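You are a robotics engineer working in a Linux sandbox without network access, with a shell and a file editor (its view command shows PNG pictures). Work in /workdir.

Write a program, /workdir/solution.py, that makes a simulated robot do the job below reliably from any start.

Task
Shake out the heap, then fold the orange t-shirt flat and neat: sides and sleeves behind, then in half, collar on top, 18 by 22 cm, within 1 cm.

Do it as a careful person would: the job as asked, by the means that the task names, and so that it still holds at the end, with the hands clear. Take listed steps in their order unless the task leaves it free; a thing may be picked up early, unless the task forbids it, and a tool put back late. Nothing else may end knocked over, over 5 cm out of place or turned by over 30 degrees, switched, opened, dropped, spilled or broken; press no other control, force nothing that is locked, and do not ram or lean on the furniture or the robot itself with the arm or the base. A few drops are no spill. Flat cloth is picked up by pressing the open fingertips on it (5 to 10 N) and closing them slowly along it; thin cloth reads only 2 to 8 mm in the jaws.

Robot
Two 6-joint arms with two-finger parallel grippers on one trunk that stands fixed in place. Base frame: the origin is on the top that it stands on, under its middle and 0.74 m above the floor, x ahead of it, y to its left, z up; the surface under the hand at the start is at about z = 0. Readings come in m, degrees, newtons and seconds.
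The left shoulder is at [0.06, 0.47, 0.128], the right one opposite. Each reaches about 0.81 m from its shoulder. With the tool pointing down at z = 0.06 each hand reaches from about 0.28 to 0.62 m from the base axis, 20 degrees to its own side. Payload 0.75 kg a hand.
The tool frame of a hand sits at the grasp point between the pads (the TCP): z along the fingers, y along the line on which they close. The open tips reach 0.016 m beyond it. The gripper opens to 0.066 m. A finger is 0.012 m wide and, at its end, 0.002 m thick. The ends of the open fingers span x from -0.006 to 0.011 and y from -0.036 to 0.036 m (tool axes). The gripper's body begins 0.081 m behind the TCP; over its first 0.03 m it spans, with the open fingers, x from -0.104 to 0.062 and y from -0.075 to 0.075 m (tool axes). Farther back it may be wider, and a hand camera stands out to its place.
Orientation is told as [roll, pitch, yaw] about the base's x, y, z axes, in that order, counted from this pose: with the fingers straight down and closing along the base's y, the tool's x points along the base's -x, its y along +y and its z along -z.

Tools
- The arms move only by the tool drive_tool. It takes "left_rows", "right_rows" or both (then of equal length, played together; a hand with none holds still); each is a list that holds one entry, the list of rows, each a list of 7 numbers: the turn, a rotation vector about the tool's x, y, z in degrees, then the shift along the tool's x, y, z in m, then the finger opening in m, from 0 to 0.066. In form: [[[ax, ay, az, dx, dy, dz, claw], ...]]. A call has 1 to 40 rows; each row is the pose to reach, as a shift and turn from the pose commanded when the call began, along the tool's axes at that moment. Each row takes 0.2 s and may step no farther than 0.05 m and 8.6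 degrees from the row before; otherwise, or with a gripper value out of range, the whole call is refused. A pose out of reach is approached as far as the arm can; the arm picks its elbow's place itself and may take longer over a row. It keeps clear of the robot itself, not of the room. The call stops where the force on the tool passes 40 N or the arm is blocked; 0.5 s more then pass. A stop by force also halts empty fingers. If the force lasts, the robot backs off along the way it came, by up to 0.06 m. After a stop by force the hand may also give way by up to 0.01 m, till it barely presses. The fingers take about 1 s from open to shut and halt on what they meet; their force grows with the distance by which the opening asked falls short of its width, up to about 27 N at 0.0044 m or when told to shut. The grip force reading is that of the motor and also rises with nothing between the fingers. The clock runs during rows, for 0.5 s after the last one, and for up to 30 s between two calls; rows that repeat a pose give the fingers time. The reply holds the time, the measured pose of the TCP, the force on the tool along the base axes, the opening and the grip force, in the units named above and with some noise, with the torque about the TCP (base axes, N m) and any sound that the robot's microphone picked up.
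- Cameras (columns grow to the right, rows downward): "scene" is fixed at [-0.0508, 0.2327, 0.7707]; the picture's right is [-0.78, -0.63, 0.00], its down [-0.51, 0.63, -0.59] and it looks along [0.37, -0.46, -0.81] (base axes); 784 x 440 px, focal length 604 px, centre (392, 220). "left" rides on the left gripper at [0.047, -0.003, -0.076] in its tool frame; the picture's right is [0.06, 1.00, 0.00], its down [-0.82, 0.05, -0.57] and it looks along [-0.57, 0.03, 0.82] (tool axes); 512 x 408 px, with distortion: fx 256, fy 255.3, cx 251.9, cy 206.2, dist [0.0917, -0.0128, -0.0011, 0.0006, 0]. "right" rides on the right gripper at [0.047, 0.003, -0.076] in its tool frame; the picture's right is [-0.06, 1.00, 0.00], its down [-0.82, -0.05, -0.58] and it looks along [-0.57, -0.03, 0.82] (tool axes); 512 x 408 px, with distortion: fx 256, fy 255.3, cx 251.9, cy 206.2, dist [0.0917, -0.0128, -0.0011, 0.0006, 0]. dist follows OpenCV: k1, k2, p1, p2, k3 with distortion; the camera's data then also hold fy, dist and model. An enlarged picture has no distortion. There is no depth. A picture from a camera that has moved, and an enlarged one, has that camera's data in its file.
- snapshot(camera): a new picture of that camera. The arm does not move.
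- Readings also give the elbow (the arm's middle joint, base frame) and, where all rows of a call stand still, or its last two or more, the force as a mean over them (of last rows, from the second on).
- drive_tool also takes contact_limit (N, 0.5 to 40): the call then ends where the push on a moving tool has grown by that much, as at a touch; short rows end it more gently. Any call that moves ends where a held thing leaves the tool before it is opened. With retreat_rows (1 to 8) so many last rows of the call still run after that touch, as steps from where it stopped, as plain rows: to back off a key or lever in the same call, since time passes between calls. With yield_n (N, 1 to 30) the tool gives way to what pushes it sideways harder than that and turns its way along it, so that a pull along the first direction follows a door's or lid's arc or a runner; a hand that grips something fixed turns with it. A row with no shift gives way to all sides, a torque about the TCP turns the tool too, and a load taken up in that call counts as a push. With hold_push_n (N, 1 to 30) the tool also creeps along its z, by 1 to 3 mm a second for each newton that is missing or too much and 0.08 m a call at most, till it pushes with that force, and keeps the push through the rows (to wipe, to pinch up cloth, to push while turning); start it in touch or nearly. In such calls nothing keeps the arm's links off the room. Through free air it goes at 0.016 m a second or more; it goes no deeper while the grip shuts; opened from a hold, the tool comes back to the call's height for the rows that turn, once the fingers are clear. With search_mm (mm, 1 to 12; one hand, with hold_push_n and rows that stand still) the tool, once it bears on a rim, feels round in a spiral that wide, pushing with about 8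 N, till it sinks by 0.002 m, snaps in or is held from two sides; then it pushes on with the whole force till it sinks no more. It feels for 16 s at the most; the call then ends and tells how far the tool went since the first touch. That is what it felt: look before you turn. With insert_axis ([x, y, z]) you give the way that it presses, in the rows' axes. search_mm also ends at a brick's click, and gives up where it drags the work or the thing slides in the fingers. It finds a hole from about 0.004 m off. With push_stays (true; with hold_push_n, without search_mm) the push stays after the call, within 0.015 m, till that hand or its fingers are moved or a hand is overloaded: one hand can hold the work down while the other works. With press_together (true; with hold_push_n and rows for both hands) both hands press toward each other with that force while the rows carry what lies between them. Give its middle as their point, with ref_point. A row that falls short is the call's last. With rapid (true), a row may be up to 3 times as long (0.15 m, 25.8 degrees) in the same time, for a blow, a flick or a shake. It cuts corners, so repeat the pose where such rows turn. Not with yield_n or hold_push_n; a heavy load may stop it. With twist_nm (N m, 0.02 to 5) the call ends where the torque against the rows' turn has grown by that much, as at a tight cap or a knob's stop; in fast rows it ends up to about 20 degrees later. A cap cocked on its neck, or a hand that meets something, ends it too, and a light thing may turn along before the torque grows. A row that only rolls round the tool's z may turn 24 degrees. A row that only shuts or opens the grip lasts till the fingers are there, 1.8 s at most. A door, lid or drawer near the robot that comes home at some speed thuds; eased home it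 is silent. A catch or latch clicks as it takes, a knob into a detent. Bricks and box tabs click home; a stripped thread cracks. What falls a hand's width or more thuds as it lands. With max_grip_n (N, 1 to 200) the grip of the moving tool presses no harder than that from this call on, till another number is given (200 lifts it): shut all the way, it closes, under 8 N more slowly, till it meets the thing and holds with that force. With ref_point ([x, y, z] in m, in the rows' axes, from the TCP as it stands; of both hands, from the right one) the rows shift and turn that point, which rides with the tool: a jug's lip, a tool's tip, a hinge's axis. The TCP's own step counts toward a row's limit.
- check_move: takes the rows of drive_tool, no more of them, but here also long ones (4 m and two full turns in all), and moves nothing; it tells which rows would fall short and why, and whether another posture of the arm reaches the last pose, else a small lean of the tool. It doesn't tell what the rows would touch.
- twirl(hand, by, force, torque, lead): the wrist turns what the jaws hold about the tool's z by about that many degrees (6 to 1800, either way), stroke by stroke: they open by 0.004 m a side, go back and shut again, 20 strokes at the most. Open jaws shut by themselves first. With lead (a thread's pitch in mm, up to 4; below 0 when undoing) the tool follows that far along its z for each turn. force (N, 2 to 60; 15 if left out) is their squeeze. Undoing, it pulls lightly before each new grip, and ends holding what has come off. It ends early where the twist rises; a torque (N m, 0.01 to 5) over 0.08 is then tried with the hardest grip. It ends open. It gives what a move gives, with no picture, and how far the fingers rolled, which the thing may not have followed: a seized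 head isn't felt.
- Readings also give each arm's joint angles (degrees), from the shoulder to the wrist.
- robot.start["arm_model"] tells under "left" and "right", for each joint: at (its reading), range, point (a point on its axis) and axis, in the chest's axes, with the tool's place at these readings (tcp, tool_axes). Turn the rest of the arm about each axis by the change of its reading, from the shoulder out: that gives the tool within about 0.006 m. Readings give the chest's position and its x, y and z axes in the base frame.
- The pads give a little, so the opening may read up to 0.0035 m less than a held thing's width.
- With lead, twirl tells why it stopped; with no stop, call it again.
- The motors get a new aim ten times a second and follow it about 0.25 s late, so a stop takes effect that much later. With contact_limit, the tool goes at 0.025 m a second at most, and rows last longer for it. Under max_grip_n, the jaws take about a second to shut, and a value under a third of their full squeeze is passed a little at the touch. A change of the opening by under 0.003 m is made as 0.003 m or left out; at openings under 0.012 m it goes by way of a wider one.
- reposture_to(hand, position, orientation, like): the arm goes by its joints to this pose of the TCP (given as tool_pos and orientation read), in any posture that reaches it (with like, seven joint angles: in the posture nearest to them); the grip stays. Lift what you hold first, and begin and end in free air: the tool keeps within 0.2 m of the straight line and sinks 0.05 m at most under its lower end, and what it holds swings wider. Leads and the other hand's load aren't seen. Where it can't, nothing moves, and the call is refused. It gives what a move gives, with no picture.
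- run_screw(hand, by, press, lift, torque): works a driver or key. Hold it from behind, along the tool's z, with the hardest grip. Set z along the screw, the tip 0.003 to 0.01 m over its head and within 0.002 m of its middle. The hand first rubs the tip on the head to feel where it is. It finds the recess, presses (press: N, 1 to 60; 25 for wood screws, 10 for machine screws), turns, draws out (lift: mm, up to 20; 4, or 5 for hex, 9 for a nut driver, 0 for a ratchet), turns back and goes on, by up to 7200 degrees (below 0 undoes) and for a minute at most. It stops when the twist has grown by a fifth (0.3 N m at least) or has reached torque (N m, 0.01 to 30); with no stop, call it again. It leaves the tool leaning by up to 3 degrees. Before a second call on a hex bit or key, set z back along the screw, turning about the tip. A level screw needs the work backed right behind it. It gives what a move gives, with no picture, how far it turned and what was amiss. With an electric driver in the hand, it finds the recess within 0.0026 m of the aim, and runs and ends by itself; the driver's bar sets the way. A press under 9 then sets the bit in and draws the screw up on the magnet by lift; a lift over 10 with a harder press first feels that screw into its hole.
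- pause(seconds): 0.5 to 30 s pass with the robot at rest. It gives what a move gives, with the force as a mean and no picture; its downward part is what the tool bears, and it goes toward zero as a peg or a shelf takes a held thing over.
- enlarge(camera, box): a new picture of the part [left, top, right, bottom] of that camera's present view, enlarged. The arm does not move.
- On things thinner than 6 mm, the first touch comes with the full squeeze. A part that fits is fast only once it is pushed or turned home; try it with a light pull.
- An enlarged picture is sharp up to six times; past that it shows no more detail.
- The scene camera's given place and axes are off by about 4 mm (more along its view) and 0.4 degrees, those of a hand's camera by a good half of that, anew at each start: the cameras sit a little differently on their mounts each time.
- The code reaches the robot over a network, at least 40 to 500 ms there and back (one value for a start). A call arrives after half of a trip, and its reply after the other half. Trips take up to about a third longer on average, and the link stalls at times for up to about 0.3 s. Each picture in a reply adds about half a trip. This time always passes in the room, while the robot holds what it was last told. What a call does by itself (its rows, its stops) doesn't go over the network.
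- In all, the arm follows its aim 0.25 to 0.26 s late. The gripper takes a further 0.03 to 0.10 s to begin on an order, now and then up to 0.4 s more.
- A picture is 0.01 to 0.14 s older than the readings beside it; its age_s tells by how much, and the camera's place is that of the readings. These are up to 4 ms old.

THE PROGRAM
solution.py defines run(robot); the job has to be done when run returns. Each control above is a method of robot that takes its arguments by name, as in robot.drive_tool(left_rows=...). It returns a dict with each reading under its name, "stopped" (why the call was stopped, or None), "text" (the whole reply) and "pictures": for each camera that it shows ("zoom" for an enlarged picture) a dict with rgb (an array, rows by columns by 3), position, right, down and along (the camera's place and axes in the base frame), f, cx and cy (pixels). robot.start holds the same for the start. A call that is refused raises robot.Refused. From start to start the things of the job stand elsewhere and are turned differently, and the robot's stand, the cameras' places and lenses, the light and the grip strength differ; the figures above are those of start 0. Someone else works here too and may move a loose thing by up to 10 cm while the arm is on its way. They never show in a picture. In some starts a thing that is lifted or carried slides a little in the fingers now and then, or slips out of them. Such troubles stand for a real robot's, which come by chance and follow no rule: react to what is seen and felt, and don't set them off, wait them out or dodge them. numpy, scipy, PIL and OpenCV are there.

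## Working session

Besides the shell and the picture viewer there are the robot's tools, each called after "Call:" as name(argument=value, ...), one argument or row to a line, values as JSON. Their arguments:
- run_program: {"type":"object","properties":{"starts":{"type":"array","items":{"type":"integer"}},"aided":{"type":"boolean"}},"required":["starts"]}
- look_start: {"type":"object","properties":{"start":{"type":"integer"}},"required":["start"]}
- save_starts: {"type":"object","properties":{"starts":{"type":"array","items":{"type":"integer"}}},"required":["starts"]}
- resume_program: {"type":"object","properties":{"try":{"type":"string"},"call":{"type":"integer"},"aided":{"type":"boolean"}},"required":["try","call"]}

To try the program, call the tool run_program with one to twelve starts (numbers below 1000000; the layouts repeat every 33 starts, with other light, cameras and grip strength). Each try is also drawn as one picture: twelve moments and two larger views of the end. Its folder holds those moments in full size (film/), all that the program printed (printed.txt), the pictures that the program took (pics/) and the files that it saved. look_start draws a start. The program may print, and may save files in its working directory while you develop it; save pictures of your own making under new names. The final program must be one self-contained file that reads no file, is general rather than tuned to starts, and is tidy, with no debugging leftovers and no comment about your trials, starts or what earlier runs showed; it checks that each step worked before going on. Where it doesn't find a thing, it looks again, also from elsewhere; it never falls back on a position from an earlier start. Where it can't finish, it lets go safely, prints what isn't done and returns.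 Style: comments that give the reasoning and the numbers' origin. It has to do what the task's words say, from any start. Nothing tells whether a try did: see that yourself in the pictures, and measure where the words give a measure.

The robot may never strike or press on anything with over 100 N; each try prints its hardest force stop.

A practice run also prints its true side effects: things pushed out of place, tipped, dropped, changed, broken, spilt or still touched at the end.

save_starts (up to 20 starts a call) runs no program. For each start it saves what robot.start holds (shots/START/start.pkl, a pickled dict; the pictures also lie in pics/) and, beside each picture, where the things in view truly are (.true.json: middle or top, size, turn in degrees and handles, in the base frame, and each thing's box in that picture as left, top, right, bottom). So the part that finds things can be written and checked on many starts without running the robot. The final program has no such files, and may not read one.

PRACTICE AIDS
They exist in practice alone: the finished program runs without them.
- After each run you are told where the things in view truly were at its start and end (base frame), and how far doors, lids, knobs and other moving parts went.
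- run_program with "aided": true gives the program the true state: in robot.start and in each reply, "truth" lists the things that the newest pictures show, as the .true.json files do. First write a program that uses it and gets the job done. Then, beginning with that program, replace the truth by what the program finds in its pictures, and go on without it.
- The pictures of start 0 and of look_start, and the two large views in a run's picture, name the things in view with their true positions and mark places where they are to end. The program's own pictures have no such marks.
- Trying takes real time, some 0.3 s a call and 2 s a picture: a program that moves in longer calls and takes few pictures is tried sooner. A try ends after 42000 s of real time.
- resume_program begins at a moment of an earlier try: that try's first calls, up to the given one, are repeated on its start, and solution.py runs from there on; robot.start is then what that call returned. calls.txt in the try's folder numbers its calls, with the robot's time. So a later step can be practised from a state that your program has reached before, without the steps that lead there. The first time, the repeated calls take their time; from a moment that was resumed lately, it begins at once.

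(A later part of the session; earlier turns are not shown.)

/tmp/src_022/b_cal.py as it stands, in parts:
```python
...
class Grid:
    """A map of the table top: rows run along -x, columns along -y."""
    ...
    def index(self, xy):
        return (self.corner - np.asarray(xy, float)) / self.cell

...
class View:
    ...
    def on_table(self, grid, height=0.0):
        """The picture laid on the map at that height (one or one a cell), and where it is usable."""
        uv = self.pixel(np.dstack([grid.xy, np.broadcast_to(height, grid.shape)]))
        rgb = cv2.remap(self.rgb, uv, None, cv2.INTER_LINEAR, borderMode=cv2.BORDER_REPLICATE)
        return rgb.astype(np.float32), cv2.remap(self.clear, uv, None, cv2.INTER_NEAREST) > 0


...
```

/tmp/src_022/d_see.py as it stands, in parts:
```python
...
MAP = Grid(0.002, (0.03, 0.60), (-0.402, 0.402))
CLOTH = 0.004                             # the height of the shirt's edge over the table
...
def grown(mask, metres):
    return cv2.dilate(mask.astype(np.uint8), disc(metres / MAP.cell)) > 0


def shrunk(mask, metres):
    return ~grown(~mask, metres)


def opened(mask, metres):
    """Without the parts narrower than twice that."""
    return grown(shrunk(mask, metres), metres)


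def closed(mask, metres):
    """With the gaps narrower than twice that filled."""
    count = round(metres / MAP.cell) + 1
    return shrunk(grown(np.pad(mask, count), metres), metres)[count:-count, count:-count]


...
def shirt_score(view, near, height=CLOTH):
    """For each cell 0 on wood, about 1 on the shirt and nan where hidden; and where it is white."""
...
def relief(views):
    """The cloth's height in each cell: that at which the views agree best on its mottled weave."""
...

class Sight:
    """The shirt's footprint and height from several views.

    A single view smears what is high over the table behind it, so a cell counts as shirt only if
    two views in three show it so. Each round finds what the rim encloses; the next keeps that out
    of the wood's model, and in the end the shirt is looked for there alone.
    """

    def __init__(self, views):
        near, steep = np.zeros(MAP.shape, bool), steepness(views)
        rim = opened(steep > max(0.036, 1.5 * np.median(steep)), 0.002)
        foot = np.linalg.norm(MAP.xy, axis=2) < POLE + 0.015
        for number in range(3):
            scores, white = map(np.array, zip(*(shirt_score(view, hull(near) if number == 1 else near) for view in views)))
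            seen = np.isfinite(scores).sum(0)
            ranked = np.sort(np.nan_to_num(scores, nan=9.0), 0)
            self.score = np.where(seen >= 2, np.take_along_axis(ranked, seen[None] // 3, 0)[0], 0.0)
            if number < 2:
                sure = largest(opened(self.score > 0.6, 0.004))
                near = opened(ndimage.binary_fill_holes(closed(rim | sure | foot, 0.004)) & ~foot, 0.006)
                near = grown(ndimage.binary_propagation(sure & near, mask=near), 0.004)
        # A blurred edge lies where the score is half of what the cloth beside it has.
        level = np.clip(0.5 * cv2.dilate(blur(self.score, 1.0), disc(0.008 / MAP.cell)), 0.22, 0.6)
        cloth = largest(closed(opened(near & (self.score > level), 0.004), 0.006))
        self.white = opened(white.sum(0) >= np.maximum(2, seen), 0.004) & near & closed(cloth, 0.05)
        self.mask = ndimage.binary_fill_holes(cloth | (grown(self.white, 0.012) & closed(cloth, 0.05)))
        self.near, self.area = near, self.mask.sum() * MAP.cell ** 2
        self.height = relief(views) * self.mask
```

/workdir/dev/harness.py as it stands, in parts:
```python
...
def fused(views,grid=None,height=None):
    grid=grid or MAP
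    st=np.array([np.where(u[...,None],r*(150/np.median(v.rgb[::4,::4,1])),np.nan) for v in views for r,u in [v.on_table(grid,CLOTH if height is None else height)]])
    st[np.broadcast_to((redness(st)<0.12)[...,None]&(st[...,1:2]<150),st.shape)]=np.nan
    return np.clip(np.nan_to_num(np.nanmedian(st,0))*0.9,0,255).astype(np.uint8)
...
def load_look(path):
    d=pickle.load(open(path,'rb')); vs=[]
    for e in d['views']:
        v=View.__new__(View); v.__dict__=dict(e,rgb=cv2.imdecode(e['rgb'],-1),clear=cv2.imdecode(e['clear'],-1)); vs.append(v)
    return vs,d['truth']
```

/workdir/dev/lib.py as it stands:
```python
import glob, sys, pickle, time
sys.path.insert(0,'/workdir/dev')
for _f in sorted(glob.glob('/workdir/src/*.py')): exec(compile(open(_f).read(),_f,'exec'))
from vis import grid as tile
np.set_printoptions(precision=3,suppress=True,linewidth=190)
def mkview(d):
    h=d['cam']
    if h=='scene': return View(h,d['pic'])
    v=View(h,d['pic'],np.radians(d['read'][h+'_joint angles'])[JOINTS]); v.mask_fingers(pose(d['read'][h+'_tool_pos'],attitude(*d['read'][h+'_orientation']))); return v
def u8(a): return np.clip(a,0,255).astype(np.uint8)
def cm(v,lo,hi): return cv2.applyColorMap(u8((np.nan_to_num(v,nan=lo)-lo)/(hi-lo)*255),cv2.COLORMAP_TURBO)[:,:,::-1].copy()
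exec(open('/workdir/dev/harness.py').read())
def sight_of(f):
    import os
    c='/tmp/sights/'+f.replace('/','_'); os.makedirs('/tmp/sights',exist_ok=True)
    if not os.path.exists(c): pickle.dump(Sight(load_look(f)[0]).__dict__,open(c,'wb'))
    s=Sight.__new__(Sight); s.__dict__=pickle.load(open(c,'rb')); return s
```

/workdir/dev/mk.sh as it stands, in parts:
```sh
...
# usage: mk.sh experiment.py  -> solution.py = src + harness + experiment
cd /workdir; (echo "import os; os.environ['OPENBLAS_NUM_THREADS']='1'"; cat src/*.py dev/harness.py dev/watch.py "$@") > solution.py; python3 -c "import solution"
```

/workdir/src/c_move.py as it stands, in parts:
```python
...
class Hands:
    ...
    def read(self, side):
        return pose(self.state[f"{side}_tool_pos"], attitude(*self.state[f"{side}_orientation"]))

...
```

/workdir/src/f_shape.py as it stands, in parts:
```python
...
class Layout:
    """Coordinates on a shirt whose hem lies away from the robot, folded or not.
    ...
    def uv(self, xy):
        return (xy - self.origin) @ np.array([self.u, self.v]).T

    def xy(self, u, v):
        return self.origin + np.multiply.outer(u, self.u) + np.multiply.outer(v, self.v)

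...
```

```bash
cd /workdir; cat > /tmp/w.py <<'E'
import sys; sys.path.insert(0,'/workdir/dev')
from lib import *
ims=[]
for f in sys.argv[1:]:
    vs,t=load_look(f); S=Sight(vs)
    g=Grid(0.002,(0.25,0.60),(-0.17,0.17))
    r0,c0=MAP.index(g.corner).round().astype(int); sl=(slice(r0,r0+g.shape[0]),slice(c0,c0+g.shape[1]))
    for v in vs:
        sc,wh=shirt_score(v,S.near); rgb,clear=v.on_table(MAP,CLOTH)
        im=u8(rgb)[sl].copy(); e=(wh&~shrunk(wh,0.002))[sl]; im[e]=(0,0,255); im[~clear[sl]]=0
        ims.append(cv2.resize(im,None,fx=1.5,fy=1.5))
    im=fused(vs)[sl].copy(); im[(S.mask&~shrunk(S.mask,0.002))[sl]]=(0,0,255); im[S.white[sl]]=(0,255,0); ims.append(cv2.resize(im,None,fx=1.5,fy=1.5))
tile(ims,5)
E
rm -f /tmp/m.png; python3 /tmp/w.py runs/023_start70/look254_end.pkl runs/023_start69/look*_end.pkl; cat dev/vis.py | head -20
```

```text
import numpy as np, cv2, json, pickle
def load(png):
    c=json.load(open(png.replace('.png','.json')))
    c={k:(np.array(v) if isinstance(v,list) else v) for k,v in c.items()}
    c['rgb']=cv2.imread(png)[:,:,::-1].copy()
    return c
def project(c,P):
    d=np.asarray(P,float)-c['position']
    z=d@c['along']; zz=np.where(z>1e-3,z,np.nan)
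    x=d@c['right']/zz; y=d@c['down']/zz
    if c.get('dist') is not None:
        k1,k2,p1,p2,k3=c['dist']; r2=x*x+y*y; r2=np.where(r2<2.5,r2,np.nan); g=1+r2*(k1+r2*(k2+r2*k3))
        x,y=x*g+2*p1*x*y+p2*(r2+2*x*x), y*g+p1*(r2+2*y*y)+2*p2*x*y
    return np.stack([c['cx']+c['f']*x, c['cy']+c.get('fy',c['f'])*y],-1)
def top(c,x0=-0.2,x1=0.7,y0=-0.65,y1=0.65,res=0.002,z=0.,grid=True):
    xs=np.arange(x1,x0,-res); ys=np.arange(y1,y0,-res)
    X,Y=np.meshgrid(xs,ys,indexing='ij')
    uv=np.nan_to_num(project(c,np.stack([X,Y,np.full_like(X,z)],-1)),nan=-100).astype(np.float32)
    im=cv2.remap(c['rgb'],uv[...,0]-0.5,uv[...,1]-0.5,cv2.INTER_LINEAR)
    if grid:
```

View /tmp/m.png

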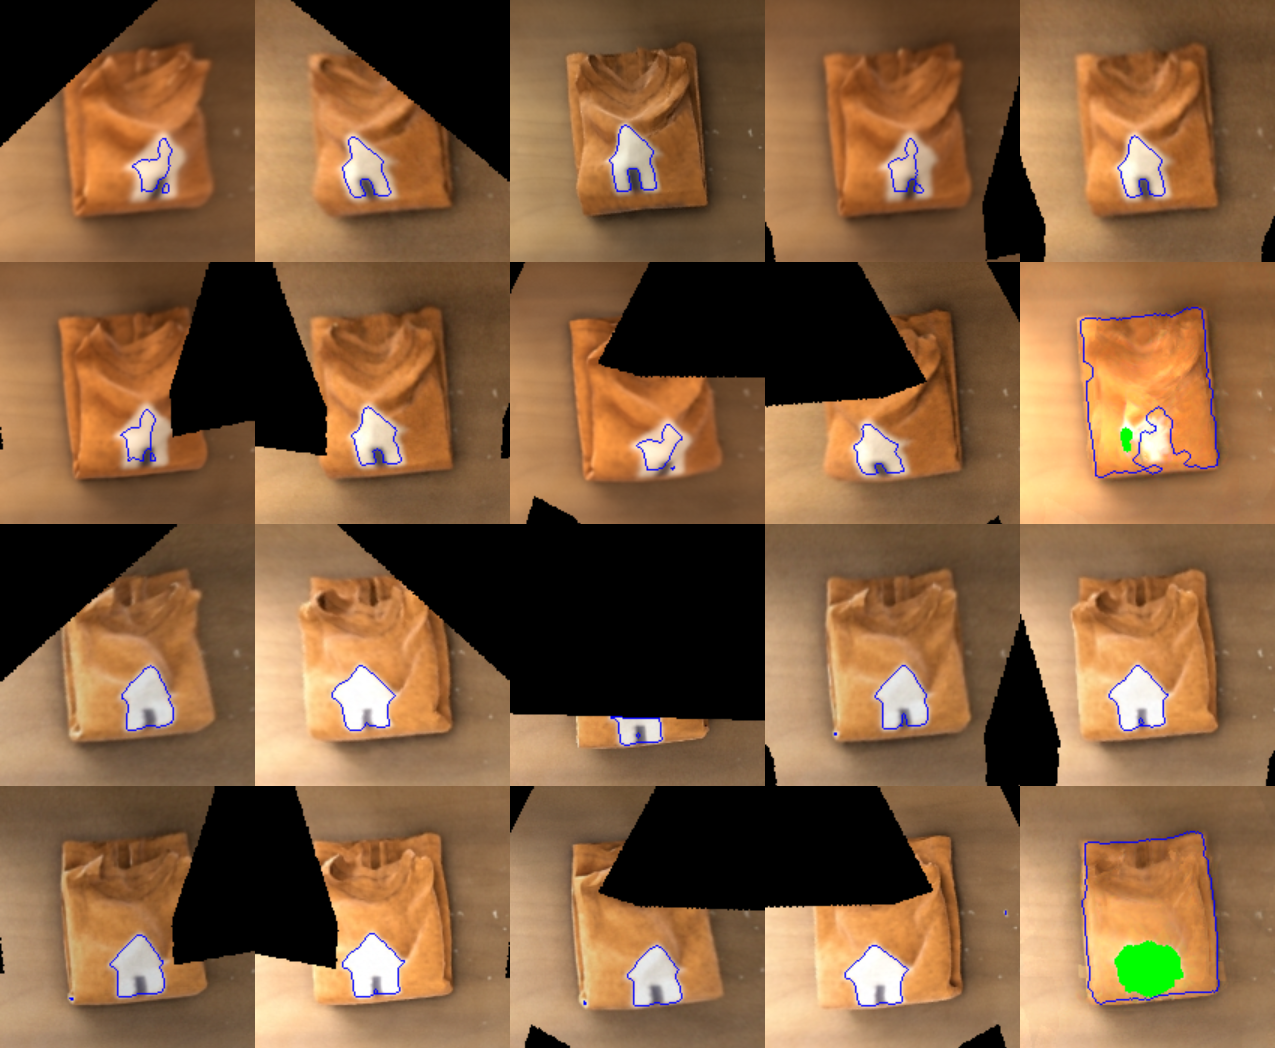

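```bash
cd /workdir; cp -r src /tmp/src_023; cat > /tmp/w2.py <<'E'
import sys,os; os.environ['OPENBLAS_NUM_THREADS']='1'; sys.path.insert(0,'/workdir/dev')
from lib import *
cv2.setNumThreads(1)
src=open('/workdir/src/d_see.py').read()
src=src[src.index('class Sight'):].replace('class Sight','class S2').replace('self.height = relief(views) * self.mask','self.wsum,self.seen,self.cloth=white.sum(0),seen,cloth')
exec(src)
fs=sorted(glob.glob('runs/023_start*/look*.pkl')+glob.glob('runs/021_start*/look*.pkl')+glob.glob('runs/022_start*/look*.pkl'))[int(sys.argv[1])::2]
for f in fs:
    vs,t=load_look(f); S=S2(vs); out=[]
    for th in (np.maximum(2,S.seen),np.maximum(2,S.seen/2)):
        S.white=opened(S.wsum>=th,0.004)&S.near&closed(S.cloth,0.05)
        S.mask=ndimage.binary_fill_holes(S.cloth|(grown(S.white,0.012)&closed(S.cloth,0.05)))
        L=Layout(S); out.append((int(S.mask.sum()),int((np.abs(L.uv(MAP.xy[S.white])[:,1])<0.04).sum()),int(S.white.sum())))
    if out[0]!=out[1] or out[0][2] or 'end' in f: print(f[5:],out,flush=True)
E
(timeout 560 python3 /tmp/w2.py 0 > /tmp/w2a.txt & timeout 560 python3 /tmp/w2.py 1 > /tmp/w2b.txt; wait); sort /tmp/w2a.txt /tmp/w2b.txt | grep -v "_end" | head -50; sort /tmp/w2a.txt /tmp/w2b.txt | grep "_end"
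```

```text
021_start36/look040_open_collar.pkl [(24340, 85, 85), (24341, 133, 154)]
021_start36/look119_pull_hem.pkl [(34959, 0, 0), (34959, 0, 84)]
021_start36/look145_fold_sidel.pkl [(35335, 0, 0), (35340, 0, 27)]
021_start37/look044_open_collar.pkl [(24640, 0, 0), (24650, 26, 26)]
021_start38/look040_open_collar.pkl [(24514, 123, 123), (24514, 174, 371)]
021_start38/look067_spread_sleeves.pkl [(34738, 0, 37), (34741, 0, 67)]
021_start38/look095_pull_shoulders.pkl [(33747, 134, 474), (33794, 266, 921)]
021_start38/look155_fold_sidel.pkl [(35840, 69, 69), (35859, 211, 289)]
021_start38/look185_fold_sider.pkl [(26511, 0, 0), (26511, 0, 22)]
021_start39/look040_open_collar.pkl [(24851, 74, 74), (24852, 126, 126)]
021_start39/look067_spread_sleeves.pkl [(35219, 0, 0), (35222, 0, 142)]
021_start39/look097_pull_shoulders.pkl [(34113, 0, 0), (34115, 0, 68)]
021_start39/look127_pull_hem.pkl [(36057, 1, 233), (36065, 1, 627)]
021_start39/look157_fold_sidel.pkl [(35891, 0, 0), (35929, 0, 368)]
021_start39/look183_fold_sider.pkl [(27945, 0, 0), (27945, 0, 150)]
021_start39/look209_fold_half.pkl [(18538, 11, 39), (18538, 28, 200)]
021_start40/look040_open_collar.pkl [(23992, 29, 29), (23993, 71, 71)]
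021_start41/look040_open_collar.pkl [(24305, 51, 51), (24305, 84, 84)]
021_start42/look040_open_collar.pkl [(24820, 110, 110), (24820, 147, 147)]
021_start43/look040_open_collar.pkl [(24469, 19, 66), (24470, 53, 125)]
021_start43/look067_spread_sleeves.pkl [(34552, 0, 42), (34552, 0, 93)]
021_start45/look040_open_collar.pkl [(24440, 84, 84), (24440, 121, 121)]
021_start46/look040_open_collar.pkl [(24720, 49, 49), (24720, 81, 81)]
021_start48/look040_open_collar.pkl [(24310, 29, 29), (24310, 73, 73)]
022_start49/look040_open_collar.pkl [(25081, 69, 69), (25082, 104, 104)]
022_start50/look040_open_collar.pkl [(25047, 0, 0), (25061, 12, 12)]
022_start52/look043_open_collar.pkl [(23521, 81, 81), (23522, 132, 132)]
022_start53/look040_open_collar.pkl [(24910, 56, 56), (24911, 88, 88)]
022_start54/look040_open_collar.pkl [(24787, 23, 23), (24787, 54, 54)]
022_start55/look040_open_collar.pkl [(24171, 65, 65), (24171, 99, 99)]
022_start56/look040_open_collar.pkl [(24532, 30, 113), (24533, 56, 179)]
022_start56/look063_open_collar.pkl [(24514, 25, 60), (24526, 57, 146)]
022_start56/look087_open_collar.pkl [(24591, 35, 144), (24592, 69, 212)]
022_start56/look110_open_collar.pkl [(24421, 47, 89), (24421, 81, 143)]
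022_start56/look137_stretch.pkl [(25544, 0, 152), (25562, 0, 260)]
022_start56/look348_open_collar.pkl [(27657, 0, 0), (27691, 0, 33)]
022_start56/look448_open_collar.pkl [(23631, 0, 0), (23716, 0, 230)]
022_start56/look471_open_collar.pkl [(23377, 0, 59), (23377, 0, 262)]
022_start56/look494_stretch.pkl [(22871, 0, 0), (22871, 0, 52)]
022_start56/look524_stretch.pkl [(30296, 0, 58), (30298, 0, 261)]
022_start56/look554_fail.pkl [(30632, 0, 37), (30632, 0, 253)]
022_start57/look040_open_collar.pkl [(24672, 61, 61), (24687, 95, 108)]
022_start58/look040_open_collar.pkl [(24831, 14, 14), (24834, 51, 51)]
022_start59/look040_open_collar.pkl [(25314, 31, 31), (25318, 79, 79)]
022_start60/look040_open_collar.pkl [(24536, 75, 75), (24536, 100, 100)]
023_start37/look043_open_collar.pkl [(24644, 46, 46), (24645, 87, 87)]
023_start52/look040_open_collar.pkl [(24389, 41, 41), (24390, 84, 84)]
023_start52/look063_open_collar.pkl [(24842, 59, 59), (24842, 93, 93)]
023_start52/look086_open_collar.pkl [(24921, 72, 72), (24922, 111, 111)]
023_start52/look109_open_collar.pkl [(24762, 85, 85), (24764, 125, 125)]
021_start36/look223_end.pkl [(9835, 1027, 1096), (9839, 1498, 1709)]
021_start38/look241_end.pkl [(8577, 1305, 1508), (8577, 1726, 2373)]
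021_start39/look239_end.pkl [(9429, 922, 928), (9429, 1376, 1609)]
021_start40/look223_end.pkl [(9505, 561, 611), (9505, 1035, 1180)]
021_start41/look223_end.pkl [(9039, 1065, 1081), (9039, 1417, 1707)]
021_start42/look223_end.pkl [(9287, 872, 872), (9287, 1374, 1564)]
021_start43/look223_end.pkl [(9367, 791, 816), (9368, 1278, 1384)]
021_start45/look223_end.pkl [(9268, 1016, 1037), (9268, 1444, 1558)]
021_start46/look223_end.pkl [(8925, 965, 976), (8925, 1446, 1589)]
021_start47/look244_end.pkl [(9481, 693, 693), (9483, 1248, 1305)]
021_start48/look223_end.pkl [(9694, 763, 900), (9696, 1186, 1426)]
022_start49/look226_end.pkl [(9177, 992, 1030), (9183, 1373, 1525)]
022_start50/look226_end.pkl [(8674, 685, 713), (8674, 962, 1122)]
022_start51/look226_end.pkl [(9694, 583, 583), (9714, 965, 1054)]
022_start53/look226_end.pkl [(9156, 857, 857), (9156, 1152, 1237)]
022_start54/look226_end.pkl [(8693, 728, 777), (8694, 1271, 1431)]
022_start55/look226_end.pkl [(9199, 873, 949), (9200, 1361, 1583)]
022_start57/look226_end.pkl [(9081, 812, 843), (9082, 1219, 1380)]
022_start58/look250_end.pkl [(8718, 739, 739), (8718, 1115, 1309)]
022_start59/look246_end.pkl [(8897, 859, 859), (8897, 1309, 1545)]
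022_start60/look246_end.pkl [(8970, 647, 754), (8970, 1041, 1224)]
023_start37/look245_end.pkl [(8690, 1089, 1200), (8690, 1465, 1753)]
023_start61/look229_end.pkl [(8493, 996, 1011), (8493, 1391, 1445)]
023_start62/look229_end.pkl [(8894, 893, 917), (8894, 1377, 1621)]
023_start63/look276_end.pkl [(9214, 792, 792), (9214, 1121, 1334)]
023_start64/look226_end.pkl [(8574, 703, 716), (8586, 1222, 1315)]
023_start66/look254_end.pkl [(9183, 698, 726), (9184, 1275, 1419)]
023_start67/look226_end.pkl [(8768, 856, 864), (8774, 1345, 1447)]
023_start69/look226_end.pkl [(9058, 1178, 1264), (9058, 1463, 1671)]
023_start70/look254_end.pkl [(7846, 76, 97), (8494, 697, 749)]
023_start71/look226_end.pkl [(8830, 1039, 1039), (8830, 1430, 1524)]
```

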